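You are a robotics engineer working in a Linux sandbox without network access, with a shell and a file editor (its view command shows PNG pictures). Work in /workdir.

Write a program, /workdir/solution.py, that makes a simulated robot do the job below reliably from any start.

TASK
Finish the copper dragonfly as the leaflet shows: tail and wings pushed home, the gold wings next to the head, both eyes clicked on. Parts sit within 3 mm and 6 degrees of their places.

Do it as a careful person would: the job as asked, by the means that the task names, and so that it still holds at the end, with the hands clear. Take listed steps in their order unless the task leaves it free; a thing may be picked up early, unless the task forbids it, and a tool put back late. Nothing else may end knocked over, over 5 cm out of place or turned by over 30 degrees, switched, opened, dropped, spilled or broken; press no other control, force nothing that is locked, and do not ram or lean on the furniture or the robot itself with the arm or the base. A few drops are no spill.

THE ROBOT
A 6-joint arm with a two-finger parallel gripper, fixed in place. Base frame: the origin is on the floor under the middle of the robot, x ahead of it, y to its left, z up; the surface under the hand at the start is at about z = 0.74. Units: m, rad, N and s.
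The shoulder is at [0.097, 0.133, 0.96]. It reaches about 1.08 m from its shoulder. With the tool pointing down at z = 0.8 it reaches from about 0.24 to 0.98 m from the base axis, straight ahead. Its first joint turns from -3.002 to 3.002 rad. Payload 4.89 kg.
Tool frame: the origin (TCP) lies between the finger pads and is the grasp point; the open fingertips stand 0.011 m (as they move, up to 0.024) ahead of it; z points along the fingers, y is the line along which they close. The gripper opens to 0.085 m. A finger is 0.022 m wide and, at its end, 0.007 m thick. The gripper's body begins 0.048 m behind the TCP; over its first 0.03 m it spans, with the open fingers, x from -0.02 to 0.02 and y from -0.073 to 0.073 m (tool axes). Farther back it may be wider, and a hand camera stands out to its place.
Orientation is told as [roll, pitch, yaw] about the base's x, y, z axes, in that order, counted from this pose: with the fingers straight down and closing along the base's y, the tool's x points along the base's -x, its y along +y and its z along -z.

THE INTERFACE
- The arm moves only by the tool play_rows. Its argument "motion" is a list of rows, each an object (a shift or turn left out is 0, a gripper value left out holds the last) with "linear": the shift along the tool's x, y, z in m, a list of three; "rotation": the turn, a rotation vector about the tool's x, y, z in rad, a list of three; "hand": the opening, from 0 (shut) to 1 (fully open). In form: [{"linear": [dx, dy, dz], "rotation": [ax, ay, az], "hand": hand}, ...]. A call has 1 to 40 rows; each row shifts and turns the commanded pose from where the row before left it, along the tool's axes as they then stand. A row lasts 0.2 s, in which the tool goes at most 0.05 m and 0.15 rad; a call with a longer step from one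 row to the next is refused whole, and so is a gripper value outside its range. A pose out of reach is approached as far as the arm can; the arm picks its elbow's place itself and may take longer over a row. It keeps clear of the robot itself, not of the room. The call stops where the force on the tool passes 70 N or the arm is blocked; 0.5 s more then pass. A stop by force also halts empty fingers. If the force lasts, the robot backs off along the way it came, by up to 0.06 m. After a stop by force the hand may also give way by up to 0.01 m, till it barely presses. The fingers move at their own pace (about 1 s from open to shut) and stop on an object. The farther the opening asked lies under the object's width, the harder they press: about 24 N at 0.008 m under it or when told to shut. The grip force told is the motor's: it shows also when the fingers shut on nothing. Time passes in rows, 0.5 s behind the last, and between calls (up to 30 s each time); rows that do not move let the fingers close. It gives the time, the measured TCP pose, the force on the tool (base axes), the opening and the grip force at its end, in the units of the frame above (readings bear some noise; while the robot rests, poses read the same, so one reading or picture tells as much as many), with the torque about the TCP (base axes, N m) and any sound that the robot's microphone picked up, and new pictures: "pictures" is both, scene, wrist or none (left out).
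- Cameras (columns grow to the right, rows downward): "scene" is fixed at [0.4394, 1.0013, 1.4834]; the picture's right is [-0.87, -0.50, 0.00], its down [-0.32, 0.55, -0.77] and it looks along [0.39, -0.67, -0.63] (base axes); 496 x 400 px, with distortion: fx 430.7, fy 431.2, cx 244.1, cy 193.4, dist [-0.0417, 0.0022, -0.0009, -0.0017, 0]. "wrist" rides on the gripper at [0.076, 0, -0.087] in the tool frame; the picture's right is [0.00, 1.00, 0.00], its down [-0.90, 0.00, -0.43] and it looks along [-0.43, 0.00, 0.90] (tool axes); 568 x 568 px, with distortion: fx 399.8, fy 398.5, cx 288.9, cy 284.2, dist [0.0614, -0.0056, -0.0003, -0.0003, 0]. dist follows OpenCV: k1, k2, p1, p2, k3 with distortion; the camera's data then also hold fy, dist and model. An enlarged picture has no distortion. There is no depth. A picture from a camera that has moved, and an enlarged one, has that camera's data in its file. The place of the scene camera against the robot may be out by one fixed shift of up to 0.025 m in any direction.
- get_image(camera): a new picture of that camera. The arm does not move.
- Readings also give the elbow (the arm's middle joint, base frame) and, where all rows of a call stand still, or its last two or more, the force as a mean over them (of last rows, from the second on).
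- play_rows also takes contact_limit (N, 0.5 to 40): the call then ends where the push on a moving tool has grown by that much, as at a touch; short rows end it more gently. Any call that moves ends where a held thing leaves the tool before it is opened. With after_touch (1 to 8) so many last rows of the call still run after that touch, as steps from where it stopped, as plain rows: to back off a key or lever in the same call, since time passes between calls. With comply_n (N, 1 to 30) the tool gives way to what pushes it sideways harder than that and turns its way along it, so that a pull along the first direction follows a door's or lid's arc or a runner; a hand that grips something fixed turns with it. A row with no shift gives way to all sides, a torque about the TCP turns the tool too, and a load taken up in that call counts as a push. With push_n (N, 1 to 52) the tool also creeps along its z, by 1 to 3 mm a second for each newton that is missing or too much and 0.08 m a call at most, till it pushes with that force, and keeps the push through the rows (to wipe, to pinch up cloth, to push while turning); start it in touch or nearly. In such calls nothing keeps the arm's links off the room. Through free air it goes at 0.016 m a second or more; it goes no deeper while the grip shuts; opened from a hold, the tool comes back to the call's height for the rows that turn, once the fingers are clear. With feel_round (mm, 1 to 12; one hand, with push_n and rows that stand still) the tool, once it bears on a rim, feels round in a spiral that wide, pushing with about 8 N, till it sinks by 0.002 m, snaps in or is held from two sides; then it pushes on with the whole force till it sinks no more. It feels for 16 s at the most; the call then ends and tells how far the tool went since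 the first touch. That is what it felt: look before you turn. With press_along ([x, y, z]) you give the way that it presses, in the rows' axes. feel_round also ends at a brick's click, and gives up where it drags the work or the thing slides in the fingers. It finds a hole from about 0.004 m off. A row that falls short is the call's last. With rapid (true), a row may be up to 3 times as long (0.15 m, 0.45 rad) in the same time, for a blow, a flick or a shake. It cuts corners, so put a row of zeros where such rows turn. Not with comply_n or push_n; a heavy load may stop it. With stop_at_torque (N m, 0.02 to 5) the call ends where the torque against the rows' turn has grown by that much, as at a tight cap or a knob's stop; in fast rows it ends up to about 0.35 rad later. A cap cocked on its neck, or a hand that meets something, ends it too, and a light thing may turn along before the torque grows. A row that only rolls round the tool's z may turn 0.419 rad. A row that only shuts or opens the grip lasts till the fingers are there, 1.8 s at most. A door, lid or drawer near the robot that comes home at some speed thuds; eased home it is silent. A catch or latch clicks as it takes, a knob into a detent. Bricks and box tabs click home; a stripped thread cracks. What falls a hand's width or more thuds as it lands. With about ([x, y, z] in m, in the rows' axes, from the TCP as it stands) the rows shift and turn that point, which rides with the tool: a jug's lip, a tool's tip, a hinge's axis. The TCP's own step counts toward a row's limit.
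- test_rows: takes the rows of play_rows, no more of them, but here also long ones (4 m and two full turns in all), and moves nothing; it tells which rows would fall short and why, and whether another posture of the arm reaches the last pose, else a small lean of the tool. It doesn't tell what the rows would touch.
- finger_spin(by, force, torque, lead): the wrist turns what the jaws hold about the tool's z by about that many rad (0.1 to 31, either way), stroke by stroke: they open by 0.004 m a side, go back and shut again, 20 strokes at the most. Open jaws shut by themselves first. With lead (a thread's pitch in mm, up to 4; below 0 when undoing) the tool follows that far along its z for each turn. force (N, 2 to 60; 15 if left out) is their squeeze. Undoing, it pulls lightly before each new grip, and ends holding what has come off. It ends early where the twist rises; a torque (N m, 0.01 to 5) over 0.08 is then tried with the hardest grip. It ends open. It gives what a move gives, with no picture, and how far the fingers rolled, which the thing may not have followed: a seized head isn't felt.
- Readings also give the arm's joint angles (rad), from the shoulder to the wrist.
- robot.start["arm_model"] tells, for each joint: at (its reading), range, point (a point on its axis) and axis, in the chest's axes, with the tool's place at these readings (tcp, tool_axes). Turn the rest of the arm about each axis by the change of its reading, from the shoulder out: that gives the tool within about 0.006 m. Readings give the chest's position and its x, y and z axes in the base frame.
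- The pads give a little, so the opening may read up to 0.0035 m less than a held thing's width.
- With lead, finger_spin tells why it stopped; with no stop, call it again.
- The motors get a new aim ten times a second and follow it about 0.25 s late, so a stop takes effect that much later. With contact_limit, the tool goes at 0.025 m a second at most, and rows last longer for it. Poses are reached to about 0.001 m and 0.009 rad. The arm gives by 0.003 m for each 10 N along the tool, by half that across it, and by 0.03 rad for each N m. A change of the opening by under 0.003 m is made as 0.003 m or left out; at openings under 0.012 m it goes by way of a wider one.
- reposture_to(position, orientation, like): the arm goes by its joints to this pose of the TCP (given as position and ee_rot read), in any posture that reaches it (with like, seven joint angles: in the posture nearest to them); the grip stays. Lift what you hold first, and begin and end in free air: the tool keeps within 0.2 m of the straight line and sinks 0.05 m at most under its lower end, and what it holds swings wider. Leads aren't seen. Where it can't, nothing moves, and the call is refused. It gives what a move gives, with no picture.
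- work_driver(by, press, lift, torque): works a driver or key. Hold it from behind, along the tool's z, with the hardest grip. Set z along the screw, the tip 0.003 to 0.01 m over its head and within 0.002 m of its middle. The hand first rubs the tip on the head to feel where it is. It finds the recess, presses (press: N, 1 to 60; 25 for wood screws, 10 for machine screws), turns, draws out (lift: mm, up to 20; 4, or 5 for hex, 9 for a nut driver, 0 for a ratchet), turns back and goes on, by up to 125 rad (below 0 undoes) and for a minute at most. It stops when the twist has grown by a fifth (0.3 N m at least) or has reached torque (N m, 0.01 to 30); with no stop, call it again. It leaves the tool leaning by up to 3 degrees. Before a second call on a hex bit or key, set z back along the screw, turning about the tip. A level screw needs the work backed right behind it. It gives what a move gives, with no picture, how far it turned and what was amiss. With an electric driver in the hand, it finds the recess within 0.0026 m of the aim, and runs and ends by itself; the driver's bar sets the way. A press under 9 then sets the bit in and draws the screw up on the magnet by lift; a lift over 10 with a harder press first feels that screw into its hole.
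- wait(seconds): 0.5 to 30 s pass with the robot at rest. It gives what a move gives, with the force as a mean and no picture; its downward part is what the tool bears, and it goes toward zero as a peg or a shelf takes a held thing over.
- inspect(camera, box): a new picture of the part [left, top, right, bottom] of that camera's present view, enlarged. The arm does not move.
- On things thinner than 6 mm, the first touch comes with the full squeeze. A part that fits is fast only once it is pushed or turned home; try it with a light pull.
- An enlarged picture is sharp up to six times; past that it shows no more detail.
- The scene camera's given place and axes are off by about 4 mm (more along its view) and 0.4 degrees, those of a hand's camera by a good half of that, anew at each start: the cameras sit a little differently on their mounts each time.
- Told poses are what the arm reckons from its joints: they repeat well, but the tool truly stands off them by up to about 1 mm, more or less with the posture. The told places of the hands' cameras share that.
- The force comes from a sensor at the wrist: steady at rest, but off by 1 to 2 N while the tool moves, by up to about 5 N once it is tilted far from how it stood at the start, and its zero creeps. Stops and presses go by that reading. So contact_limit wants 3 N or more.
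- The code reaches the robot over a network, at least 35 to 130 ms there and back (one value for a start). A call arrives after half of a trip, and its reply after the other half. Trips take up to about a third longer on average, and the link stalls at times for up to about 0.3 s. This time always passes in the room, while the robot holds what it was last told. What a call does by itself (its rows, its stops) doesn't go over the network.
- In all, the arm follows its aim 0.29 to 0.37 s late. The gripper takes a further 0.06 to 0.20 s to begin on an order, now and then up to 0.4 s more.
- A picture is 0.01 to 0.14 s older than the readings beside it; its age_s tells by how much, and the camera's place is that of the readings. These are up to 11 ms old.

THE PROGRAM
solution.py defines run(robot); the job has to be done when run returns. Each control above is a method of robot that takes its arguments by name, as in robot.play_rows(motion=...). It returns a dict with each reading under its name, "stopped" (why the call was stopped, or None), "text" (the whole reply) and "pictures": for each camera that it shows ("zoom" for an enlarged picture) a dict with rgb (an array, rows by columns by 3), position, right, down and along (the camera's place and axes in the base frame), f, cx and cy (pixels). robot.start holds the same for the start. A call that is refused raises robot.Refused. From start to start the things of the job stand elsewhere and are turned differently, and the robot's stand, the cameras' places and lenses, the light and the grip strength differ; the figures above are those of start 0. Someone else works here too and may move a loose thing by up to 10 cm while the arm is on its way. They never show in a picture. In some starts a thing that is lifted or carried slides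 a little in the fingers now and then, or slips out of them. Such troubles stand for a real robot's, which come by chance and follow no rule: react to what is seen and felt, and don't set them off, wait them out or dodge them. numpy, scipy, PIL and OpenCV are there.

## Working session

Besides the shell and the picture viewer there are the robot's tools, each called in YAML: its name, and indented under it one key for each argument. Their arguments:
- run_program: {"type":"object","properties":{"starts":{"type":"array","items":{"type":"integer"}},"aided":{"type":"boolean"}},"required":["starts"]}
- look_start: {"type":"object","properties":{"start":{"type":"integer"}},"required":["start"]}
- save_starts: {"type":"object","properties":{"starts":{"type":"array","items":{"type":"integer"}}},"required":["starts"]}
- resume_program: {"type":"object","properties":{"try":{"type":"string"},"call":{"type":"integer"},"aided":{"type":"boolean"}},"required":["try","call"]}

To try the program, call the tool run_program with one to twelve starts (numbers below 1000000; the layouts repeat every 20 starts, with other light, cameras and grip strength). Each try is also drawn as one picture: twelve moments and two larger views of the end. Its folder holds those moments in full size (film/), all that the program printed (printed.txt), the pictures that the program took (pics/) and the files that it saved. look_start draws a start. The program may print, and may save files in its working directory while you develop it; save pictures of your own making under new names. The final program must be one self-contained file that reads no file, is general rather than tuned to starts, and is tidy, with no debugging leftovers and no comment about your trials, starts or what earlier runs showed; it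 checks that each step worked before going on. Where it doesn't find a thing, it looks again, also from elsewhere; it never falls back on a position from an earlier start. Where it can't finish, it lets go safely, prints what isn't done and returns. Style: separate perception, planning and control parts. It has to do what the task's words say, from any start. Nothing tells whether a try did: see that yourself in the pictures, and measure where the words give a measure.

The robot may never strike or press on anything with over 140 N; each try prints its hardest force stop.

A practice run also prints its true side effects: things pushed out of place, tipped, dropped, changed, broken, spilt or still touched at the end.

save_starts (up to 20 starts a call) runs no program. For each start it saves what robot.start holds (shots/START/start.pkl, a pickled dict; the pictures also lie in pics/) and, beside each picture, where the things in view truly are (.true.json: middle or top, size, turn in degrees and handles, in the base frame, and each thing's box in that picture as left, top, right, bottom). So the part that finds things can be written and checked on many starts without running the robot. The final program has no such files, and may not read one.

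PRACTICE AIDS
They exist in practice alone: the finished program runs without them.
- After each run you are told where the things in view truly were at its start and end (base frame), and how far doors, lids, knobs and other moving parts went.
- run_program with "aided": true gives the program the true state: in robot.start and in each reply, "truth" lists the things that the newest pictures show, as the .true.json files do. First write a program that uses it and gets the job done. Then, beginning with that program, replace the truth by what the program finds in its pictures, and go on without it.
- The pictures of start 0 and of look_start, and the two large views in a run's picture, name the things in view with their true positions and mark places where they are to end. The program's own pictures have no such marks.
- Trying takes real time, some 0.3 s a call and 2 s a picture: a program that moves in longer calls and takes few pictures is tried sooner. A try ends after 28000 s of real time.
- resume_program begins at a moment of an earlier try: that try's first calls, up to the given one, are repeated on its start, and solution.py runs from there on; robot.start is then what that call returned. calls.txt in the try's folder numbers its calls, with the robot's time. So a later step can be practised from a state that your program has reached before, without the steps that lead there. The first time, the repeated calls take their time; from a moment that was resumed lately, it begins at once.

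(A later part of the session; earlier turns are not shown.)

```bash
cd /workdir && cat src/75_scout.py src/45_scene.py dev/hooks.py
```

```text
class Scout:
    """Carries the wrist camera about and keeps the scene up to date."""

    # Rounds of wide views: the radius and azimuth of the middle of each, and the camera's elevation.
    ROUNDS = [[(0.68, -0.25, 1.33), (0.68, 0.3, 1.33), (0.68, 0.85, 1.33),
               (0.95, 0.65, 1.12), (0.95, 0.25, 1.12), (0.95, -0.15, 1.12)],
              [(0.85, -0.5, 1.3), (0.55, 0.0, 1.4), (0.55, 0.6, 1.4), (0.85, 1.0, 1.3),
               (0.9, 0.5, 1.3), (0.9, 0.05, 1.3), (0.8, 0.25, 0.9)]]

    def __init__(self, arm, scene, planner):
        self.arm, self.scene, self.planner = arm, scene, planner
        self.table_colour = None
        self.calibrated = False

    def bearings(self, spot, aside, elevation):
        return facings(self.arm.mount, heading(spot) + aside, elevation)

    def move_to_see(self, marks, attitudes, away, screens=()):
        arm, space = self.arm, self.planner.space()
        arm.go(space, choose_viewpoint(space, arm.load, arm.mount, attitudes, marks, away, list(screens), arm.in_hand))

    # ---- The whole table ----

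    def survey(self, stations):
        views = []
        for radius, azimuth, elevation in stations:
            spot = np.array([radius * np.cos(azimuth), radius * np.sin(azimuth), self.scene.table])
            self.move_to_see(spot[None], self.bearings(spot, 0, elevation), 0.6)
            views.append(self.arm.look())
        survey = Survey(views, self.scene.table, self.table_colour)
        self.table_colour = survey.table_colour
        return survey

    def missing(self, kind):
        """How many parts of a kind are not accounted for."""
        parts = self.scene.loose + ([self.arm.held] if self.arm.held else [])
        return (sum(step.kind is kind and step not in self.scene.fitted for step in STEPS)
                - sum(part.kind is kind for part in parts))

    def take_stock(self):
        """Finds everything afresh, with a second round of views for what the first one misses."""
        scene, earlier = self.scene, self.scene.loose
        for number, stations in enumerate(self.ROUNDS):
            survey = self.survey(stations)
            if number == 0:
                scene.loose, scene.clearings = [], survey.clearings(0.06)
                scene.leaflets, scene.boards = survey.leaflets(), survey.boards(scene.boards)
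                body_found = False
            body_found = body_found or any(self.find_body(pose[:3, 3]) for pose in survey.bodies())
            if body_found:
                for kind in (TAIL, GREEN_WING, GOLD_WING, HEAD, EYE):
                    self.find_parts(kind, survey)
                if not any(self.missing(step.kind) for step in STEPS):
                    return
        if not body_found:
            raise Trouble("the body is not to be seen")

    # ---- The body and what is fitted to it ----

    def body_view(self, pose, attitudes, margin):
        marks = apply(pose, BODY.centres)
        self.move_to_see(marks, attitudes, 0.2)
        return self.arm.look_at(marks, margin)

    def find_body(self, spot):
        scene = self.scene
        view = self.body_view(frame(spot), self.bearings(spot, 0, 1.35), 0.05)
        attitudes = [frame(Z * spot[2]) @ spin for spin in spins_about(Z, 60)]
        fit = best_of(refine(BODY, guess.pose, [view], (5, 5, 5, 0.1, 0.1, 5), 5 * MM, screens=scene.fitted_to(guess.pose))
                      for guess in propose(BODY, view, attitudes, spot, 0.04))
        if fit.score > LIKELY and not self.calibrated:
            views = [view] + [self.body_view(fit.pose, self.bearings(spot, aside, elevation), 0.025)
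                              for aside, elevation in ((1.5, 1.1), (0, 0.65), (-1.5, 1.1))]
            fit, error = calibrate(fit.pose, views)
            if fit.score < SURE:
                return False
            self.arm.mount_error, self.calibrated = error, True
            scene.table = fit.pose[2, 3] - BODY_HEIGHT
        if fit.score > LIKELY:
            scene.body = fit.pose
        return fit.score > LIKELY

    def track_body(self, view, least=LIKELY):
        """Corrects the body's pose by a view; false if the body is not where it was."""
        scene = self.scene
        fit = refine(BODY, scene.body, [view], (3, 3, 0.3, 0.02, 0.02, 2), 4 * MM, screens=scene.fitted_to(scene.body))
        if fit.score > least:
            scene.body = fit.pose
        return fit.score > least

    def track_fitted(self, step, view, lifts=(0,)):
        """Measures a fitted part, which may stand off its seat by about any of the lifts."""
        scene, kind = self.scene, step.kind
        seat, along = scene.seat_of(step), np.abs(kind.axis)
        spread = np.r_[0.1 + 2 * along, (0.3, 0.3, 2) if kind is HEAD else (0.5, 0.5, 0.5)]
        fits = []
        for lift in lifts:
            fits.append(refine(kind.shape, seat @ frame(kind.axis * lift), [view], spread, 2.5 * MM,
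                               seat[:3, :3], seat[:3, 3], scene.dragonfly(without=step)))
            if fits[-1].score > SURE:
                break
        if best_of(fits).score > LIKELY:
            scene.fitted[step] = rigid(inv(scene.body) @ best_of(fits).pose)
        return best_of(fits).score > LIKELY

    def sight_seat(self, step, tool):
        """Measures the step's seat from above, with the hand turned as it will be there."""
        body = self.scene.body
        attitudes = [(0, tool[:3, :3])] + [(cost + 2, axes) for cost, axes in self.bearings(body[:3, 3], 0, 1.3)]
        view = self.body_view(body, attitudes, 0.03)
        if not self.track_body(view):
            raise Trouble("the body is not where it was")
        if step.on and not self.track_fitted(step.on, view):
            raise Trouble(f"the {step.on.name} is not on its seat")

    def inspect(self, steps):
        """Measures how the steps' parts sit: wings and tail from above, head and eyes from low down."""
        scene = self.scene
        for upright, group in itertools.groupby(steps, lambda step: step.kind.axis[2] > 0):
            unseen = list(group)
            for aside in (0, 0.8):
                if upright:
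                    attitudes = facings(self.arm.mount, heading(-scene.body[:3, 0]) + aside, 0.65)
                    attitudes = [(cost + 8 * max(-axes[2, 2] - 0.8, 0), axes) for cost, axes in attitudes]
                else:
                    attitudes = self.bearings(scene.body[:3, 3], aside, 1.35)
                view = self.body_view(scene.body, attitudes, 0.035 if upright else 0.055)
                if not self.track_body(view):
                    raise Trouble("the body is not where it was")
                unseen = [step for step in unseen
                          if not self.track_fitted(step, view, np.arange(0, step.kind.depth + MM, 3 * MM))]
                if not unseen:
                    break
            for step in unseen:
                del scene.fitted[step]
            if unseen:
                raise Trouble(f"the {unseen[0].name} is not on its seat")

    # ---- Loose parts ----

    def part_view(self, marks, aside, elevation, margin):
        self.move_to_see(marks, self.bearings(marks.mean(0), aside, elevation), 0.33,
                         self.scene.dragonfly() + self.scene.leaflets)
        return self.arm.look_at(marks, margin)

    def find_part(self, kind, spot):
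        """Looks from two sides for a part of this kind near the spot, and enters it in the scene."""
        scene, marks = self.scene, spot + box(30, 30, (0,)) * MM
        views = [self.part_view(marks, aside, elevation, kind.size / 2 + 0.015)
                 for aside, elevation in ((0, 1.35), (0.8, 0.95))]
        fit = recognise(kind, views, scene.attitudes(kind, spot), spot, scene.dragonfly())
        part = Part(kind, fit.pose)
        if fit.score > LIKELY and all(np.linalg.norm(part.middle - other.middle) > 0.01 for other in scene.loose):
            scene.loose.append(part)
        return part in scene.loose

    def find_parts(self, kind, survey):
        scene, tried = self.scene, []
        while self.missing(kind) and len(tried) < 5:
            known = scene.fitted_to(scene.body) + [(BODY, scene.body)] + scene.leaflets
            known += [(part.kind.bulk, part.pose) for part in scene.loose]
            spots = [spot for spot in survey.spots(kind.colour, 0.03 if kind.racked else 0.015, known)
                     if all(np.linalg.norm(spot - other) > 0.025 for other in tried)]
            if not spots:
                break
            tried.append(spots[0])
            self.find_part(kind, spots[0])

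    def track_part(self, part, view):
        """Corrects a loose part's pose by a view."""
        fit = refine(part.kind.shape, part.pose, [view], (3, 3, 0.5, 0.5, 0.5, 2), 4 * MM, screens=self.scene.dragonfly())
        if fit.score < LIKELY:
            raise Trouble(f"the {part.kind.name} is not where it was")
        part.pose = fit.pose

    def track_held(self, view):
        arm = self.arm
        bare = copy.copy(view)
        bare.hand = view.hand[:1]
        fit = fit_in_hand(arm.held, bare, arm.tool)
        if fit.score > 0.45:
            arm.held.pose = rigid(fit.pose)
            view.hand = bare.hand + [(arm.held.kind.shape, arm.tool @ fit.pose)]
        return fit.score > 0.45

    def look_in_hand(self, *others):
        arm = self.arm
        view = arm.look_at(np.vstack([apply(arm.tool @ arm.held.pose, arm.held.kind.skin), *others]), 0.018)
        if not self.track_held(view):
            raise Trouble(f"the {arm.held.kind.name} is not to be made out in the fingers")
        return view


class Scene:
    """What is known about the things on the table."""

    def __init__(self):
        self.table = TABLE_HEIGHT
        self.body = None     # its pose
        self.fitted = {}     # for each step begun, the pose of its part in the body's frame
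        self.loose = []      # the parts that lie about
        self.boards, self.leaflets = [], []
        self.clearings = np.zeros((0, 3))

    def pose_of(self, step):
        """Where the step's part is, or will be."""
        return self.body @ self.fitted[step] if step in self.fitted else self.seat_of(step)

    def seat_of(self, step):
        return (self.pose_of(step.on) if step.on else self.body) @ step.seat

    def fitted_to(self, body, without=None):
        """The exact shapes of the fitted parts, if the body had this pose."""
        return [(step.kind.shape, body @ pose) for step, pose in self.fitted.items() if step is not without]

    def dragonfly(self, without=None):
        return [(BODY, self.body), (STONE, self.body)] + self.fitted_to(self.body, without)

    def obstacles(self, without=None):
        things = self.boards + self.leaflets + ([] if self.body is None else [(BODY_BULK, self.body)])
        things += [(step.kind.bulk, self.pose_of(step)) for step in self.fitted if step is not without]
        return things + [(part.kind.bulk, part.pose) for part in self.loose if part is not without]

    def levels(self, spot, margin):
        """The heights of the surfaces that a thing near the spot may lie on."""
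        slabs = [(BOARD, pose, BOARD_HEIGHT) for _, pose in self.boards] + [(STONE, self.body, STONE_HEIGHT)]
        beyond = [(np.abs(apply(inv(pose), spot)) - shape.corners.max(0))[:2].max() for shape, pose, _ in slabs]
        heights = {height for (_, _, height), gap in zip(slabs, beyond) if gap < margin}
        return [self.table + height for height in (heights | {0} if min(beyond) > -margin else heights)]

    def attitudes(self, kind, spot):
        """The ways a part may be lying near the spot, in every turn about the vertical."""
        lying = [frame(Z * level) @ rest for level in self.levels(spot, 0.03) for rest in kind.rests]
        if kind.racked:
            lying.append(frame(Z * (self.table + RACK_HEIGHT)))
        return [turn(Z * yaw * DEG) @ pose for pose in lying for yaw in range(0, 360, 4 if kind.racked else 12)]


def recognise(kind, views, attitudes, spot, screens):
    """The pose of a part that lies near the spot: from one view first, then fitted to all."""
    flat = [refine(kind.shape, guess.pose, views[:1], (4, 4, 2, 2, 2, 5), 5 * MM, screens=screens)
            for guess in propose(kind.shape, views[0], attitudes, spot, 0.03, screens, count=6)]
    fits = []
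    for fit in sorted(flat, key=lambda fit: -fit.score)[:3]:
        middle = apply(fit.pose, kind.shape.middle)
        ray = unit(middle - views[0].camera[:3, 3])
        for shift in (0, 8 * MM, -8 * MM):
            fits.append(refine(kind.shape, frame(ray * shift) @ fit.pose, views, (4, 4, 5, 8, 8, 5), 6 * MM,
                               screens=screens))
            if fits[-1].score > SURE:
                return fits[-1]
    return best_of(fits)


def fit_in_hand(part, view, tool):
    """The pose of a held part, which may have slid or swung between the pads."""
    def attempt(shift, swung, reach):
        pivot = apply(tool, (0, 0, 0.017))
        start = frame(pivot + tool[:3, :3] @ shift) @ turn(tool[:3, 1] * swung) @ frame(-pivot) @ tool @ part.pose
        return refine(part.kind.shape, start, [view], (2, 1, 2, 0.5, 3, 1), reach, tool[:3, :3], pivot)

    fit = attempt(np.zeros(3), 0, 3 * MM)
    if fit.score < SURE:
        fit = best_of([fit] + [attempt(Z * slid * MM, swung * DEG, 5 * MM)
                               for slid in (-4, 4) for swung in either_way(8, 16, 26, 38, 52)])
    return Fit(inv(tool) @ fit.pose, fit.score)


# ---------------- dev hooks (not part of the final file) ----------------
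import pickle, time, traceback, builtins
np.set_printoptions(precision=1, suppress=True, linewidth=200)
_LOG = open('log.txt', 'w'); _N = [0, 0]; _VIEWS = {}; _FITS = []
def _log(*a): builtins.print('[%d]' % _N[0], *a, file=_LOG, flush=True)
def print(*a): builtins.print('[%d]' % _N[0], *a); _log('!!', *a)
def _d(a, b):
    d = inv(a) @ b
    return '%s %s' % (d[:3, 3] / MM, rotvec_of(d) / DEG)
_NAMES = {id(BODY): 'body', **{id(k.shape): k.name for k in (TAIL, GREEN_WING, GOLD_WING, HEAD, EYE)}}
_refine = refine; _R = []
def refine(shape, pose, views, *a, **k):
    f = _refine(shape, pose, views, *a, **k)
    if id(shape) in _NAMES:
        sc = k.get('screens', a[4] if len(a) > 4 else ())
        _R.append((f, shape, views, sc, pose))
    return f
def _last(tag):
    if not _R: return 'nofit'
    f, shape, views, sc, p0 = max(_R, key=lambda r: r[0].score); n = len(_R); first = _R[0][4]; _R.clear(); cnt = []
    for v in views:
        im = v.rgb.copy(); _, px, nr = v.outline(shape, f.pose, sc); cnt.append(len(px))
        if len(px):
            for q, o in zip(px, np.abs(v.edges_near(px, nr, 4)).min(1) < 1.3):
                cv2.circle(im, tuple(np.round(q * 16).astype(int)), 20, (0, 255, 255) if o else (255, 0, 0), -1, cv2.LINE_AA, 4)
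        cv2.imwrite('o%03d_%s.jpg' % (v.num, tag.replace(' ', '')), im[:, :, ::-1])
    _FITS.append((tag, _NAMES[id(shape)], [v.num for v in views], first, f.pose, f.score))
    return 's=%.2f n=%s x%d' % (f.score, cnt, n)
def _wrap(cls, name, after=None, before=None):
    old = getattr(cls, name)
    def new(self, *a, **k):
        b = before(self, *a, **k) if before else None
        try: r = old(self, *a, **k)
        except Trouble:
            if after: after(self, 'TROUBLE', b, *a, **k)
            raise
        if after: after(self, r, b, *a, **k)
        return r
    setattr(cls, name, new)
def _view(s, r, b, p):
    r.num = _N[0]; _N[1] += 1
    _VIEWS[r.num] = ({**p, 'rgb': cv2.imencode('.png', np.asarray(p['rgb'], np.uint8))[1]}, s.tool, s.gap, s.mount_error, (s.held.kind.name, s.held.pose) if s.held else None)
_wrap(Arm, 'view', _view)
_wrap(Scout, 'survey', lambda s, r, b, st: _log('survey'))
_wrap(Scout, 'find_body', lambda s, r, b, spot: _log('find_body', r, _last('fb'), spot / MM, s.scene.table))
_wrap(Scout, 'find_part', lambda s, r, b, k, spot: _log('find_part', k.name, r, _last('fp'), spot / MM, *((s.scene.loose[-1].middle / MM, 'z', s.scene.loose[-1].pose[2, :3].round(2).tolist()) if r is True else ())))
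_wrap(Scout, 'track_body', lambda s, r, b, *a: _log('  body', r, _last('tb'), _d(b, s.scene.body)), lambda s, *a: s.scene.body)
_wrap(Scout, 'track_fitted', lambda s, r, b, st, *a: _log('  fitted', st.name, r, _last('tf' + st.name), _d(s.scene.seat_of(st), s.scene.pose_of(st))))
_wrap(Scout, 'track_part', lambda s, r, b, p, *a: _log('  part', p.kind.name, r or '', _last('tp'), _d(b, p.pose)), lambda s, p, *a: p.pose)
_wrap(Scout, 'track_held', lambda s, r, b, *a: _log('  held', r, _last('th'), _d(b, s.arm.held.pose), 'gap %.1f' % (s.arm.gap / MM)), lambda s, *a: s.arm.held.pose)
_wrap(Job, 'take', None, lambda s, m: _log('TAKE', m.part.kind.name, m.part.kind.grasps.index(m.pick.grasp), 'cost %.1f' % m.cost, 'stopover' if m.stopover else ''))
_wrap(Job, 'push', lambda s, r, b, st: _log('PUSH', st.name, r if isinstance(r, str) else '%.1f' % (r / MM), apply(inv(s.scene.seat_of(st)) @ s.arm.tool @ s.arm.held.pose, (0, 0, 0)) / MM if s.arm.held else '', 'F', s.scene.seat_of(st)[:3, :3].T @ (s.arm.force - b), s.arm.heard, _LAST[0]['grasp_force'], (_LAST[0]['stopped'] or '')[:70]), lambda s, st: s.arm.force)
for _n in ('lay_down', 'push_again', 'press'):
    _wrap(Job, _n, (lambda n: lambda s, r, b, *a: print(n, r or '', s.arm.heard))(_n))
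_LAST = [None]; _run = run
def run(robot):
    class W:
        start = robot.start; Refused = robot.Refused
        def __getattr__(s, k):
            def call(**kw):
                r = getattr(robot, k)(**kw); _N[0] += 1
                if k == 'play_rows':
                    _LAST[0] = r
                    h = [l for l in r['text'].splitlines() if l.startswith('heard')]
                    if r['stopped'] or h: _log('    stop:', (r['stopped'] or '')[:90], h or '')
                return r
            return call
    t0 = time.time(); c0 = time.process_time()
    try: _run(W())
    finally:
        pickle.dump((_VIEWS, _FITS), open('views.pkl', 'wb'))
        builtins.print('pictures', _N[1], 'real %.0f cpu %.0f' % (time.time() - t0, time.process_time() - c0))
```

```bash
cd /workdir && cat src/50_plan.py src/60_moves.py
```

```text
# ======================================================================================
# Planning
# ======================================================================================

class Trouble(Exception):
    """A step could not be planned or did not work."""


class Kinematics:
    """The six-joint arm in its elbow-up posture, with the lengths that the robot reports."""

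    def __init__(self, start):
        model = start["arm_model"]
        point, axis = np.array(model["point"]), np.array(model["axis"])
        self.shoulder = point[0] + start["chest position"]
        self.upper = np.linalg.norm(np.cross(point[3] - point[1], axis[1]))
        self.fore = np.linalg.norm(np.cross(point[4] - point[3], axis[1]))
        self.aside = (point[5] - point[0]) @ axis[1]
        self.wrist = abs((point[6] - point[5]) @ axis[5])
        self.hand = (model["tcp"] - point[5]) @ axis[6]
        limits = np.delete(model["range"], 2, axis=0)
        self.low = np.maximum(limits[:, 0] + 0.12, [-9, -9, 0.2, -9, 0.5, -9])
        self.high = np.minimum(limits[:, 1] - 0.12, [9, 9, 9, 9, np.pi - 0.5, 9])

    def joints(self, tool):
        """The joint angles for a pose of the tool, or None if it is out of reach."""
        z = tool[:3, 2]
        centre = tool[:3, 3] - self.hand * z - self.shoulder
        radius = np.hypot(*centre[:2])
        if radius < 2 * self.aside:
            return None
        pan = heading(centre) - np.arcsin(self.aside / radius)
        out, left = np.array([np.cos(pan), np.sin(pan), 0]), np.array([-np.sin(pan), np.cos(pan), 0])
        pitch = np.arctan2(-z[2], z @ out)
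        link = out * np.sin(pitch) + Z * np.cos(pitch)
        ahead, up = (centre - self.wrist * link) @ out, (centre - self.wrist * link)[2]
        cosine = (ahead ** 2 + up ** 2 - self.upper ** 2 - self.fore ** 2) / (2 * self.upper * self.fore)
        if abs(cosine) > 1:
            return None
        elbow = np.arccos(cosine)
        lift = np.arctan2(ahead, up) - np.arctan2(self.fore * np.sin(elbow), self.upper + self.fore * cosine)
        q = np.array([pan, lift, elbow, lift + elbow + np.pi / 2 - pitch, np.arccos(z @ left),
                      np.arctan2(tool[:3, 1] @ link, -tool[:3, 0] @ link)])
        return q if (q > self.low).all() and (q < self.high).all() else None

    def posture(self, q):
        """The tool's pose at these joint angles, and spheres that cover the forearm and wrist."""
        out, left = np.array([np.cos(q[0]), np.sin(q[0]), 0]), np.array([-np.sin(q[0]), np.cos(q[0]), 0])
        pitch = q[1] + q[2] - q[3] + np.pi / 2
        upper, fore, link, square = (out * np.sin(a) + Z * np.cos(a)
                                     for a in (q[1], q[1] + q[2], pitch, pitch + np.pi / 2))
        elbow = self.shoulder + self.upper * upper
        wrist = elbow + self.fore * fore
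        corner = wrist + self.aside * left
        z = square * np.sin(q[4]) + left * np.cos(q[4])
        y = left * np.sin(q[4]) - square * np.cos(q[4])
        tool = frame(corner + self.wrist * link + self.hand * z, np.array([-link, y, z]).T) @ turn(Z * q[5])
        centres = np.vstack([np.linspace(elbow, wrist, 10), np.linspace(wrist - 0.03 * left, corner, 5),
                             np.linspace(corner - 0.03 * link, corner + self.wrist * link, 4)])
        return tool, np.c_[centres, np.full(len(centres), 0.058)]

    def strain(self, tool):
        """Grows from 0 as a pose within reach nears the end of any joint's range."""
        q = self.joints(tool)
        return 4 * np.clip(0.2 - np.minimum(q - self.low, self.high - q), 0, 1).sum()


def straight(start, goal, stride=0.02, sweep=0.13):
    """Poses along the straight way from start to goal, the start left out."""
    shift, rotvec = goal[:3, 3] - start[:3, 3], rotvec_of(inv(start) @ goal)
    count = int(max(np.linalg.norm(shift) / stride, np.linalg.norm(rotvec) / sweep)) + 1
    return [frame(shift * t) @ start @ turn(rotvec * t) for t in np.arange(1, count + 1) / count]


def backed(tool, length):
    """The pose drawn back along the fingers."""
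    return tool @ frame(-Z * length)


class Space:
    """What the arm has to keep clear of, and the ways that lead through it.

    A load is a table of spheres (x, y, z, radius) in the tool's frame: the hand and what it holds.
    """

    SKY = 0.205  # over this height nothing but the leaflet is in the way, wherever things are put

    def __init__(self, kinematics, table, obstacles):
        self.kinematics, self.table, self.obstacles = kinematics, table, obstacles
        solids = [np.array([[0, 0, 1, -table]])]
        solids += [planes @ inv(pose) for shape, pose in obstacles for planes in shape.planes]
        self.planes = np.vstack(solids)
        self.firsts = np.cumsum([0] + [len(planes) for planes in solids[:-1]])

    def including(self, obstacles):
        return Space(self.kinematics, self.table, self.obstacles + obstacles)

    def room(self, spheres):
        """For each sphere, the gap to the nearest obstacle."""
        heights = spheres[:, :3] @ self.planes[:, :3].T + self.planes[:, 3]
        return np.maximum.reduceat(heights, self.firsts, axis=1).min(1) - spheres[:, 3]

    def clearance(self, tool, load):
        """The least gap around the arm and its load; -1 if the pose is out of reach."""
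        q = self.kinematics.joints(tool)
        if q is None:
            return -1.0
        carried = np.c_[apply(tool, load[:, :3]), load[:, 3]]
        return self.room(np.vstack([carried, self.kinematics.posture(q)[1]])).min()

    def altitude(self, tool, load):
        return (apply(tool, load[:, :3])[:, 2] - load[:, 3]).min() - self.table

    def raised(self, tool, rise):
        """The pose lifted, and drawn in toward the shoulder as far as the reach asks."""
        inward = unit((self.kinematics.shoulder - tool[:3, 3]) * (1, 1, 0))
        for draw in np.arange(0, 0.2, 0.01):
            pose = frame(inward * draw + Z * max(rise, 0)) @ tool
            if self.kinematics.joints(pose) is not None:
                return pose
        return None

    def way_up(self, tool, load, altitude, margin=0.012):
        """A way from a pose up to an altitude on which the clearance widens to the margin."""
        gap = self.clearance(tool, load)
        asides = [np.array([np.cos(a), np.sin(a), 0.25]) for a in np.arange(8) * np.pi / 4]
        detours = [0 * Z, *(-tool[:3, 2] * d for d in (0.05, 0.12)), *(a * d for d in (0.04, 0.09) for a in asides)]
        for detour in detours:
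            via = frame(detour) @ tool
            top = self.raised(via, altitude - self.altitude(via, load))
            if top is not None:
                path = [tool] + straight(tool, via, 0.015) + straight(via, top, 0.015)
                if all(self.clearance(pose, load) > min(margin, gap - MM + 0.05 * distance(pose, tool))
                       for pose in path):
                    return path
        return None

    def sweep(self, start, goal):
        """Poses from start to goal with every joint turning evenly, so that none meets its end."""
        a, b = self.kinematics.joints(start), self.kinematics.joints(goal)
        turning = max(np.abs(b - a).max(), abs(b[0] - a[0] - b[5] + a[5]))
        count = int(max(distance(start, goal) / 0.03, turning / 0.11)) + 1
        return [self.kinematics.posture(q)[0] for q in np.linspace(a, b, count + 1)[1:]]

    def route(self, start, goal, load):
        """The way up from the start, across over everything, and down to the goal."""
        if self.clearance(goal, load) > 0:
            for margin, altitude in itertools.product((0.012, 0.003), self.SKY + np.array([0.01, 0.05, 0.1, 0.18])):
                up, down = (self.way_up(end, load, altitude, margin) for end in (start, goal))
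                if up and down:
                    across = self.sweep(up[-1], down[-1])
                    if all(self.altitude(pose, load) > self.SKY and self.clearance(pose, load) > margin
                           for pose in across):
                        return up, across, down[::-1]
        raise Trouble("there is no clear way for the arm")


def facing(mount, azimuth, elevation):
    """The tool's attitude in which the camera sees along this bearing just over the fingers."""
    dip = elevation - 0.2
    along = np.array([np.cos(azimuth) * np.cos(dip), np.sin(azimuth) * np.cos(dip), -np.sin(dip)])
    right = np.array([-np.sin(azimuth), np.cos(azimuth), 0])
    return np.c_[right, np.cross(along, right), along] @ mount[:3, :3].T


def facings(mount, azimuth, elevation):
    """Attitudes round the wished bearing, each with the cost of straying from it."""
    return [(abs(spin) + 3 * abs(dip), facing(mount, azimuth + spin, elevation + dip))
            for spin in np.arange(-6, 6) * 30 * DEG for dip in (0, -0.2, -0.4, -0.6, 0.2) if elevation + dip > 0.25]


def choose_viewpoint(space, load, mount, attitudes, marks, away, screens, in_hand):
    """The free pose, in one of the attitudes, from which the camera best sees the marks."""
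    target, options = marks.mean(0), []
    bearings = [(0, (0, -0.2, 1)), (0.2, (0, -0.38, 1)), (0.3, (0.38, -0.33, 1)), (0.3, (-0.38, -0.33, 1))]
    for (cost, axes), (extra, bearing), back in itertools.product(attitudes, bearings, (0, 0.04, 0.08, 0.15)):
        sight = axes @ apply(mount, unit(bearing) * (away + back))
        options.append((cost + extra + 8 * back, frame(target - sight, axes)))
    best, best_cost = None, np.inf
    for cost, tool in sorted(options, key=lambda option: option[0]):
        if cost > best_cost:
            break
        cost += 15 * max(Space.SKY - space.altitude(tool, load), 0)
        if cost < best_cost and space.clearance(tool, load) > 0.02:
            things = screens + [(shape, tool @ pose) for shape, pose in in_hand]
            cost += 12 * screened(things, (tool @ mount)[:3, 3], marks).mean() + space.kinematics.strain(tool)
            if cost < best_cost:
                best, best_cost = tool, cost
    if best is None:
        raise Trouble("there is no free place to look from")
    return best


HOVER = 35 * MM     # how far behind its grasp the open hand waits
LIFT = 30 * MM      # how far a part is raised straight up from where it lies
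RUN_UP = 16 * MM    # how far from its seat a part is lined up with it
REGRASP = 3.0       # the cost of setting a part down on its way


@dataclass
class Hold:
    """A way to have the hand on a part in a certain place."""
    grasp: Grasp
    pose: np.ndarray  # the part's, with the symmetry that suits the grasp
    opening: float
    cost: float

    @property
    def tool(self):
        return self.pose @ self.grasp.tool


def find_holds(space, kind, pose, leave, grasp_list, lean_cost=2.0):
    """For each grasp that can be had on a part at this pose, the best hold.

    `leave` is the shift with which the part is taken from there, or brought there in reverse.
    """
    holds, with_part = {}, space.including([(kind.bulk, pose)])
    for grasp in grasp_list:
        options = []
        for symmetry in kind.symmetries:
            tool = pose @ symmetry @ grasp.tool
            tilt = np.arccos(np.clip(-tool[2, 2], -1, 1))
            if tilt > 1.6 or any(space.kinematics.joints(p) is None for p in (tool, frame(leave) @ tool)):
                continue
            for play, narrow in ((12 * MM, 0), (7 * MM, 0.5)):
                hand = hand_spheres(grasp.width + play)
                gap = space.clearance(backed(tool, 6 * MM), hand)
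                if gap > 1.5 * MM and space.clearance(tool, hand) > 0:
                    cost = (grasp.cost + lean_cost * min(grasp.lean ** 2, 1) + tilt ** 2 + narrow
                            + 2.5 * max(1 - gap / (6 * MM), 0) + space.kinematics.strain(tool))
                    options.append(Hold(grasp, pose @ symmetry, grasp.width + play, cost))
                if abs(gap) > 5 * MM:
                    break
        for hold in sorted(options, key=lambda hold: hold.cost)[:4]:
            hand = hand_spheres(hold.opening)
            if (all(with_part.clearance(p, hand) > 0 for p in straight(hold.tool, backed(hold.tool, HOVER), 0.01))
                    and all(space.clearance(p, hand) > 0 for p in straight(hold.tool, frame(leave) @ hold.tool, 0.01))
                    and all(space.way_up(p, hand, Space.SKY, 0.006)
                            for p in (backed(hold.tool, HOVER), frame(leave) @ hold.tool))):
                holds[grasp] = hold
                break
    return holds


def seat_holds(space, kind, seat, grasp_list):
    """Holds for pushing a part home; a push wants a grasp that leans little."""
    return find_holds(space, kind, seat, seat[:3, :3] @ kind.axis * (kind.depth + RUN_UP), grasp_list, lean_cost=7)


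def cheapest(holds, onward):
    """The least sum of a hold's cost and the cost of going on with its grasp, and that grasp."""
    return min(((hold.cost + onward[grasp].cost, grasp) for grasp, hold in holds.items() if grasp in onward),
               key=lambda pair: pair[0], default=(np.inf, None))


@dataclass
class Move:
    """Taking a part up, to be set down again at `stopover` or else brought to its seat."""
    part: Part
    pick: Hold
    stopover: Hold
    cost: float


class Planner:
    """Chooses how each part gets from where it lies to its seat."""

    def __init__(self, kinematics, scene):
        self.kinematics, self.scene = kinematics, scene

    def space(self, without=None, before=None):
        """The space as it is, or as it will be once the steps before the given one are done."""
        scene = self.scene
        coming = [step for step in STEPS[:STEPS.index(before)] if step not in scene.fitted] if before else []
        return Space(self.kinematics, scene.table,
                     scene.obstacles(without) + [(step.kind.bulk, scene.pose_of(step)) for step in coming])

    def free_spots(self, part=None, count=3):
        """Roomy places on the table, near the body and well away from the table's near edge."""
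        scene = self.scene
        nearest = min(apply(pose, shape.corners)[:, 0].min() for shape, pose in scene.boards + [(STONE, scene.body)])
        spots = scene.clearings[scene.clearings[:, 0] > nearest + 0.05]
        space = Space(self.kinematics, 0, self.space(part, STEPS[-1]).obstacles)
        room = np.min([space.room(np.c_[spots + Z * height, np.zeros(len(spots))]) for height in (0.02, 0.16)], axis=0)
        radius = np.linalg.norm((spots - self.kinematics.shoulder)[:, :2], axis=1)
        cost = (20 * np.maximum(0.13 - room, 0) + 8 * np.maximum(np.abs(radius - 0.6) - 0.08, 0)
                + np.linalg.norm(spots - scene.body[:3, 3], axis=1))
        chosen = []
        for index in np.argsort(cost):
            if room[index] > 0.05 and all(np.linalg.norm(spots[index] - other) > 0.09 for other in chosen):
                chosen.append(spots[index])
        return chosen[:count]

    def stopovers(self, part, step, picks, seats):
        """For each grasp, where best to set the part down, costed with the rest of its way."""
        kind, space = part.kind, self.space(part, step)
        yaws = [np.eye(4)] if kind.snaps else spins_about(Z, 8)
        rests = kind.rests[:1] if kind.snaps else kind.rests[:2]
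        onward = {}
        for spot in self.free_spots(part):
            places = [find_holds(space, kind, frame(spot) @ yaw @ rest, Z * LIFT, kind.grasps)
                      for yaw in yaws for rest in rests]
            for following in (seats, onward):
                for holds, (rest_of_way, _) in zip(places, [cheapest(holds, following) for holds in places]):
                    for grasp, hold in holds.items():
                        cost = hold.cost + REGRASP + rest_of_way
                        if cost < (onward[grasp].cost - 0.3 if grasp in onward else np.inf):
                            onward[grasp] = replace(hold, cost=cost)
            if onward.keys() & picks.keys():
                break
        return onward

    def move(self, part, step, early=False):
        """The first leg of the part's cheapest way to the step's seat.

        With `early`, a leg to a stopover is made now, and all else when it is the step's turn.
        """
        kind, later = part.kind, self.space(part, step)
        seats = seat_holds(later, kind, self.scene.seat_of(step), kind.grasps)
        picks = find_holds(later, kind, part.pose, Z * LIFT, kind.grasps)
        cost, grasp = cheapest(picks, seats)
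        best = Move(part, picks.get(grasp), None, cost)
        if seats and cost > REGRASP + min(hold.cost for hold in seats.values()):
            if early:
                picks = find_holds(self.space(part), kind, part.pose, Z * LIFT, kind.grasps)
            stopovers = self.stopovers(part, step, picks, seats)
            cost, grasp = cheapest(picks, stopovers)
            if cost < best.cost:
                best = Move(part, picks[grasp], stopovers[grasp], cost)
        return best

    def moves(self, kind, early=False):
        """The moves for the open steps of one kind, with like parts shared out at the least cost."""
        steps = [step for step in STEPS if step.kind is kind and step not in self.scene.fitted]
        parts = [part for part in self.scene.loose if part.kind is kind]
        table = {(part, step): self.move(part, step, early) for part in parts for step in steps}
        return min(([table[pair] for pair in zip(order, steps)] for order in itertools.permutations(parts)),
                   key=lambda moves: sum(min(move.cost, 99) for move in moves))

    def resting_hold(self, kind, grasp):
        """How to lay down a part that sits in the hand in a way that is of no use."""
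        space = self.space()
        for drop, rest in itertools.product(np.array([0, 4, 8, 14, 24]) * MM, kind.rests):
            for spot in self.free_spots():
                holds = [hold for yaw in spins_about(Z, 8) for hold in
                         find_holds(space, kind, frame(spot + Z * drop) @ yaw @ rest, Z * LIFT, [grasp]).values()]
                if holds:
                    return min(holds, key=lambda hold: hold.cost)
        raise Trouble(f"there is nowhere to lay the {kind.name} down")
```

```bash
cd /workdir && cat src/30_fit.py src/40_survey.py
```

```text
# ======================================================================================
# Perception
# ======================================================================================

ARM_ERROR = 0.15 * MM  # the weight given to the told poses when views from several places are joined


def camera_pose(picture):
    axes = np.c_[picture["right"], picture["down"], picture["along"]]
    return frame(picture["position"], Rotation.from_matrix(axes).as_matrix())


def disc(radius):
    return cv2.getStructuringElement(cv2.MORPH_ELLIPSE, (2 * radius + 1,) * 2)


class View:
    """A wrist picture as a pinhole camera gives it; `hand` lists the shapes that stand in it."""

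    def __init__(self, picture, mount_error, hand):
        self.f, self.centre = picture["f"], np.array([picture["cx"], picture["cy"]])
        self.rgb = np.ascontiguousarray(picture["rgb"], np.uint8)
        self.size = np.array(self.rgb.shape[1::-1])
        self.border = 6
        if picture.get("dist") is not None:
            ideal = np.array([[self.f, 0, self.centre[0]], [0, self.f, self.centre[1]], [0, 0, 1]])
            lens = ideal.copy()
            lens[1, 1] = picture["fy"]
            maps = cv2.initUndistortRectifyMap(lens, np.array(picture["dist"], float), None, ideal,
                                               tuple(map(int, self.size)), cv2.CV_32FC1)
            self.rgb = cv2.remap(self.rgb, *maps, cv2.INTER_LINEAR, borderMode=cv2.BORDER_REPLICATE)
            self.border = 16
        self.smooth = cv2.GaussianBlur(self.rgb.astype(np.float32), (0, 0), 0.9)
        self.camera, self.hand = camera_pose(picture) @ mount_error, hand

    def pinhole(self, points):
        return points[..., :2] / np.maximum(points[..., 2:], 1e-3) * self.f + self.centre

    def project(self, points):
        return self.pinhole(apply(inv(self.camera), points))

    def rays(self, pixels):
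        flat = (np.asarray(pixels, float) - self.centre) / self.f
        return np.concatenate([flat, np.ones_like(flat[..., :1])], -1) @ self.camera[:3, :3].T

    def on_level(self, pixels, height):
        """Where the pixels' rays meet a level plane."""
        rays = self.rays(pixels)
        return self.camera[:3, 3] + rays * (height - self.camera[2, 3]) / np.minimum(rays[..., 2:], -1e-3)

    def shows(self, points):
        """Which points lie in the picture and are not behind the hand."""
        pixels = self.project(points)
        inside = ((pixels > self.border) & (pixels < self.size - 1 - self.border)).all(1)
        return inside & ~screened(self.hand, self.camera[:3, 3], points, 0.7 * MM)

    def covered(self, things, margin):
        """A mask of the pixels that the things take up, grown by a margin in pixels."""
        mask = np.zeros(self.rgb.shape[:2], np.uint8)
        for shape, pose in things:
            for solid in shape.solids:
                pixels = np.clip(self.project(apply(pose, solid)), -9000, 9000)
                cv2.fillConvexPoly(mask, cv2.convexHull(pixels.astype(np.int32)), 1)
        return cv2.dilate(mask, disc(margin)) > 0

    def pixel_size(self, point):
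        return max(apply(inv(self.camera), point)[2], 0.03) / self.f

    def outline(self, shape, pose, screens=(), spacing=5):
        """The shape's visible edge points (in its own frame), their pixels and their normals."""
        eye = self.camera[:3, 3]
        step = spacing * self.pixel_size(pose[:3, 3])
        points, tangents = shape.outline(apply(inv(pose), eye), step)
        placed = apply(pose, points)
        seen = self.shows(placed) & ~screened(screens, eye, placed)
        pixels = self.project(placed[seen])
        along = unit(self.project(apply(pose, (points + 0.1 * MM * tangents)[seen])) - pixels)
        return points[seen], pixels, along[:, ::-1] * (-1, 1)

    def edges_near(self, pixels, normals, reach, keep=4):
        """Offsets along the normals of the strongest sharp edges; soft shading does not count."""
        steps = np.arange(-reach - 5, reach + 6)
        across = pixels[:, None] + steps[:, None] * normals[:, None]
        profile = 0
        for slide in range(-2, 3):
            at = (across + slide * normals[:, None, ::-1] * (-1, 1)).astype(np.float32)
            profile = profile + cv2.remap(self.smooth, at, None, cv2.INTER_LINEAR, borderMode=cv2.BORDER_REPLICATE) / 5
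        slope = (profile[:, 2:] - profile[:, :-2]) / 2
        here, around = slope[:, 3:-3], (slope[:, :-6] + slope[:, 6:]) / 2
        steep = np.linalg.norm(here, axis=2)
        sharp = np.minimum(((here - around) * here).sum(2) / (steep + 1e-6), steep)[:, 1:-1]
        before, peak, after = steep[:, :-2], steep[:, 1:-1], steep[:, 2:]
        is_edge = ((peak >= before) & (peak > after) & (sharp > 1.2) & (sharp > 0.4 * peak)
                   & (sharp > 0.15 * sharp.max(1, keepdims=True)))
        offsets = steps[5:-5] + 0.5 * (before - after) / np.minimum(before - 2 * peak + after, -1e-6)
        best = np.argsort(-sharp * is_edge, axis=1)[:, :keep]
        return np.take_along_axis(np.where(is_edge, offsets, 1e3), best, 1)


@dataclass
class Fit:
    pose: np.ndarray
    score: float  # the share of the visible outline that lies on edges in the pictures


SURE, LIKELY = 0.75, 0.55  # scores


def best_of(fits):
    return max(fits, key=lambda fit: fit.score)


def align(shape, views, place, unknowns, reach, screens=()):
    """Moves a shape's outline onto the edges in the views.

    place(x) gives the shape's pose as each view sees it; x is scaled to its prior's spread.
    Returns x and the share of the outline that met an edge.
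    """
    x, score = np.zeros(unknowns), 0.0
    first = np.clip(reach / views[0].pixel_size(place(x)[0][:3, 3]), 4, 60)
    for span in np.r_[np.geomspace(first, 4, 6), 4].round().astype(int):
        poses = place(x)
        nudged = [place(x + 0.01 * nudge) for nudge in np.eye(unknowns)]
        slopes, offsets = [], []
        for k, view in enumerate(views):
            points, pixels, normals = view.outline(shape, poses[k], screens)
            if len(points):
                offsets.append(view.edges_near(pixels, normals, span))
                slopes.append(np.stack([((view.project(apply(n[k], points)) - pixels) * normals).sum(1)
                                        for n in nudged], 1) / 0.01)
        if sum(map(len, offsets)) < 12:
            return x, 0.0
        slopes, offsets, step = np.vstack(slopes), np.vstack(offsets), np.zeros(unknowns)
        for limit in np.maximum(span * 0.85 ** np.arange(8), 1.5):
            misses = offsets - (slopes @ step)[:, None]
            miss = misses[np.arange(len(misses)), np.abs(misses).argmin(1)]
            weighted = slopes.T * np.clip(1 - (miss / limit) ** 2, 0, 1) ** 2 / limit ** 2
            step = np.linalg.solve(weighted @ slopes + np.eye(unknowns), weighted @ (miss + slopes @ step) - x)
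        x, score = x + step, float(np.mean(np.abs(miss) < 1.3))
    return x, score


def refine(shape, pose, views, spread, reach, axes=np.eye(3), pivot=None, screens=()):
    """The pose near the given one that fits the views.

    spread: how far it may be off along and about the axes, in millimetres and degrees.
    """
    if pivot is None:
        pivot = apply(pose, shape.middle)
    about, scale = frame(pivot, axes), np.array(spread) * np.repeat([MM, DEG], 3)
    local = inv(about) @ pose

    def place(x):
        first = about @ twist(x[:6] * scale) @ local
        return [first] + [frame(shift * ARM_ERROR) @ first for shift in x[6:].reshape(-1, 3)]

    x, score = align(shape, views, place, 3 + 3 * len(views), reach, screens)
    return Fit(rigid(place(x)[0]), score)


def calibrate(pose, views):
    """The body's pose and the error in the camera's mounting, from views from several sides."""
    body_spread = np.r_[[5 * MM] * 3, 0.1 * DEG, 0.1 * DEG, 3 * DEG]
    mount_spread = np.repeat([2 * MM, 0.25 * DEG], 3)

    def unpack(x):
        return pose @ twist(x[:6] * body_spread), twist(x[6:12] * mount_spread), x[12:].reshape(-1, 3) * ARM_ERROR

    def place(x):
        body, error, shifts = unpack(x)
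        return [v.camera @ inv(frame(shift) @ v.camera @ error) @ body for v, shift in zip(views, shifts)]

    x, score = align(BODY, views, place, 12 + 3 * len(views), 8 * MM)
    body, error, _ = unpack(x)
    return Fit(body, score), error


class EdgeMap:
    """A shrunken view's edges, sorted by direction and widened, for matching whole outlines."""

    SHRINK, BINS = 3, 12

    def __init__(self, view):
        self.view = view
        small = cv2.resize(view.smooth, None, fx=1 / self.SHRINK, fy=1 / self.SHRINK, interpolation=cv2.INTER_AREA)
        small = np.log(small + 20)
        du, dv = (cv2.Sobel(small, cv2.CV_32F, *order) / 8 for order in ((1, 0), (0, 1)))
        uu, vv, uv = (du * du).sum(2), (dv * dv).sum(2), (du * dv).sum(2)
        strength, angle = (uu + vv) / (uu + vv + 0.05 ** 2), np.arctan2(2 * uv, uu - vv) / 2
        self.layers = []
        for k in range(self.BINS):
            layer = (strength * np.cos(angle - k * np.pi / self.BINS) ** 12).astype(np.float32)
            self.layers.append(cv2.GaussianBlur(cv2.dilate(layer, np.ones((3, 3))), (0, 0), 1))

    def match(self, shape, pose, reach, screens):
        """How well the outline fits when slid by up to `reach`, and that slide in pixels."""
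        _, pixels, normals = self.view.outline(shape, pose, screens, spacing=10)
        if len(pixels) < 8:
            return 0.0, np.zeros(2)
        span = int(min(reach / self.view.pixel_size(pose[:3, 3]) / self.SHRINK, 90)) + 1
        layers = np.pad(self.layers, ((0, 0), (span, span + 1), (span, span + 1)))
        bins = np.round(np.arctan2(normals[:, 1], normals[:, 0]) / np.pi * self.BINS).astype(int) % self.BINS
        cells = ((pixels + 0.5) / self.SHRINK).astype(int)
        votes = sum(layers[k, v:v + 2 * span + 1, u:u + 2 * span + 1] for k, (u, v) in zip(bins, cells))
        row, column = np.unravel_index(votes.argmax(), votes.shape)
        return votes.max() / len(pixels), (np.array([column, row]) - span) * self.SHRINK


def propose(shape, view, attitudes, spot, reach, screens=(), count=4):
    """The likeliest poses near a spot, from attitudes (a height and a turn each) slid on the level."""
    edges, found = EdgeMap(view), []
    pixel = view.project(spot)
    for attitude in attitudes:
        centre = apply(attitude, shape.middle)
        guess = frame(view.on_level(pixel, centre[2]) - centre) @ attitude
        score, slide = edges.match(shape, guess, reach, screens)
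        found.append(Fit(frame(view.on_level(pixel + slide, centre[2]) - centre) @ attitude, score))
    return sorted(found, key=lambda fit: -fit.score)[:count]


def colour_masks(view, table_colour):
    """Sorts the pixels by their colour as compared with the table's."""
    tone = np.log((view.smooth + 8) / (table_colour + 8)).astype(np.float32)
    red, yellow, light = tone[..., 0] - tone[..., 1], tone[..., 1] - tone[..., 2], tone.mean(2)
    grey = (np.abs(red) < 0.11) & (yellow > -0.15) & (yellow < 0.2)
    blank = cv2.morphologyEx(light, cv2.MORPH_CLOSE, disc(3))
    printed = cv2.dilate((grey & (blank - light > 0.08) & (blank > 0.4)).astype(np.uint8), disc(32)) > 0
    paper = cv2.morphologyEx((grey & (light > 0.28) & printed).astype(np.uint8), cv2.MORPH_CLOSE, disc(8)) > 0
    return {"gold": (red > 0.2) & (yellow > 0.55),
            "green": (red < -0.18) & (yellow > 0),
            "copper": (red > 0.29) & (yellow > 0.1) & (yellow < 0.55) & (yellow < 1.3 * red),
            "blue": (yellow < -0.22) & (red < -0.15),
            "wood": (red > 0.09) & (red < 0.29) & (yellow > 0.18) & (yellow < 0.55) & (light > 0),
            "stone": grey & (light > 0.17),
            "paper": paper,
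            "table": (red > -0.15) & (red < 0.08) & (yellow > -0.17) & (yellow < 0.1) & (light < 0.35)}


def lattice(xs, ys, z):
    return np.array([(x, y, z) for x in xs for y in ys]) * MM


def rim(half_x, half_y, z):
    steps = np.linspace(-0.8, 0.8, 5)
    return np.vstack([lattice((-half_x, half_x), steps * half_y, z), lattice(steps * half_x, (-half_y, half_y), z)])


class Survey:
    """Wide views of the table, and where in them the things roughly are."""

    CELL = 5 * MM
    GRID = np.stack(np.meshgrid(np.arange(0.2, 1.45, CELL), np.arange(-0.7, 1.1, CELL), [0], indexing="ij"), -1)[:, :, 0]

    # A pattern's rows: a colour, points on one level that should (or should not) show it, and a weight.
    LEAFLET = [*(("paper", lattice([z / 2], np.linspace(-200, 200, 11), z), 0.2) for z in (10, 40, 100, 170)),
               *(("paper", lattice([z / 2], (-260, -225, 225, 260), z), -0.1) for z in (10, 40, 100)),
               ("table", lattice((-12, -30), np.linspace(-200, 200, 9), 0), 0.15),
               ("paper", lattice((-12, -30), np.linspace(-200, 200, 9), 0), -0.25),
               ("table", lattice([5], np.linspace(-200, 200, 11), 10), -0.3)]
    BOARD = [("wood", lattice((-76, -40, 0, 40, 76), (-110, -45, 45, 110), 18), 1),
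             ("wood", rim(97, 130, 18), -0.7)]
    BODY = [("stone", rim(50, 65, 44), 0.5), ("stone", rim(82, 97, 44), -0.4),
            ("copper", lattice((-16, -8, 0, 8, 16), (-5, 5), 145), 0.5)]

    def __init__(self, views, table, table_colour=None):
        self.views, self.table = views, table
        if table_colour is None:
            table_colour = np.median(np.vstack([self.middle_band(view) for view in views]), axis=0)
        self.table_colour = table_colour
        self.masks = [colour_masks(view, table_colour) for view in views]
        self.open = [~view.covered(view.hand, 6) for view in views]

    @staticmethod
    def middle_band(view):
        rows = len(view.smooth)
        return view.smooth[rows // 4:rows * 4 // 7].reshape(-1, 3)

    def layer(self, colour, height):
        """A map of a level: the share of the views that show the colour at each cell; 0.5 if unseen."""
        hits = seen = 0
        for view, masks, open_ in zip(self.views, self.masks, self.open):
            pixels = view.project(self.GRID + Z * (self.table + height)).astype(np.float32)
            hits = hits + cv2.remap((open_ & masks[colour]).astype(np.float32), pixels, None, cv2.INTER_LINEAR)
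            seen = seen + cv2.remap(open_.astype(np.float32), pixels, None, cv2.INTER_LINEAR)
        return (hits + 0.01) / (seen + 0.02)

    def match(self, pattern, count, turned_by=90):
        """The places on the table, well apart, where the pattern fits best."""
        rows, columns = self.GRID.shape[:2]
        pad, yaws = 60, np.arange(-turned_by, turned_by, 2) * DEG
        votes = np.zeros((len(yaws), rows, columns), np.float32)
        for colour, points, weight in pattern:
            layer = np.pad(self.layer(colour, points[0, 2]), pad) * (weight / len(points))
            for vote, yaw in zip(votes, yaws):
                for i, j, _ in np.round(apply(turn(Z * yaw), points) / self.CELL).astype(int) + pad:
                    vote += layer[i:i + rows, j:j + columns]
        found = []
        for _ in range(count):
            k, i, j = np.unravel_index(votes.argmax(), votes.shape)
            found.append(Fit(frame(self.GRID[i, j] + Z * self.table) @ turn(Z * yaws[k]), float(votes[k, i, j])))
            votes[:, np.linalg.norm(self.GRID - self.GRID[i, j], axis=2) < 0.16] = -1
        return found

    def fixtures(self, pattern, shape, count, turned_by=90):
        """The poses of big things that stand flat on the table, fitted to their colour's border."""
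        views = [copy.copy(view) for view in self.views]
        for view, masks in zip(views, self.masks):
            view.smooth = cv2.GaussianBlur(np.dstack([masks[pattern[0][0]]] * 3) * np.float32(255), (0, 0), 1.2)
        return [refine(shape, fit.pose, views, (6, 6, 0.1, 0.01, 0.01, 3), 15 * MM).pose
                for fit in self.match(pattern, count, turned_by) if fit.score > 0.35]

    def leaflets(self):
        """The leaflet, which faces the robot's side of the table."""
        return [(LEAFLET_BULK, pose) for pose in self.fixtures(self.LEAFLET, SHEET, 1, turned_by=50)]

    def boards(self, before):
        """The boards. The gold wing on one tells where its posts are; else they are as before."""
        gold, found = self.GRID[self.layer("gold", RACK_HEIGHT) > 0.55], []
        for pose in self.fixtures(self.BOARD, BOARD, 2):
            blade = apply(inv(pose), gold)[:, :2]
            blade = blade[(np.abs(blade) < BOARD.corners.max(0)[:2]).all(1)]
            if before:
                bulk, old = min(before, key=lambda board: distance(board[1], pose))
                flipped = old[:3, 0] @ pose[:3, 0] < 0
            elif len(blade) > 30:
                x, y = np.median(blade, axis=0)
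                bulk, flipped = board_bulk(-1 if x * y > 0 else 1), y > 0
            else:
                bulk, flipped = BOARD, False
            found.append((bulk, pose @ turn(Z * np.pi * flipped)))
        return found

    def bodies(self):
        return [frame(Z * BODY_HEIGHT) @ fit.pose for fit in self.match(self.BODY, 2)]

    def spots(self, colour, height, known):
        """The middles of the patches of a colour that the known things don't explain, biggest first."""
        found = []
        for view, masks, open_ in zip(self.views, self.masks, self.open):
            mask = (masks[colour] & open_ & ~view.covered(known, 4)).astype(np.uint8)
            mask = cv2.morphologyEx(cv2.morphologyEx(mask, cv2.MORPH_OPEN, disc(1)), cv2.MORPH_CLOSE, disc(3))
            _, _, stats, middles = cv2.connectedComponentsWithStats(mask)
            for pixels, middle in zip(stats[1:, cv2.CC_STAT_AREA], middles[1:]):
                spot = view.on_level(middle, self.table + height)
                if pixels >= 12 and 0.3 < np.hypot(*spot[:2]) < 1.2:
                    found.append((pixels * view.pixel_size(spot) ** 2, spot))
        return [spot for _, spot in sorted(found, key=lambda patch: -patch[0])]

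    def clearings(self, radius):
        """Points with bare table all round them."""
        bare = cv2.morphologyEx((self.layer("table", 0) > 0.55).astype(np.uint8), cv2.MORPH_CLOSE, disc(1))
        inner = cv2.erode(bare, disc(int(radius / self.CELL)), borderValue=0) > 0
        return self.GRID[::4, ::4][inner[::4, ::4]] + Z * self.table
```

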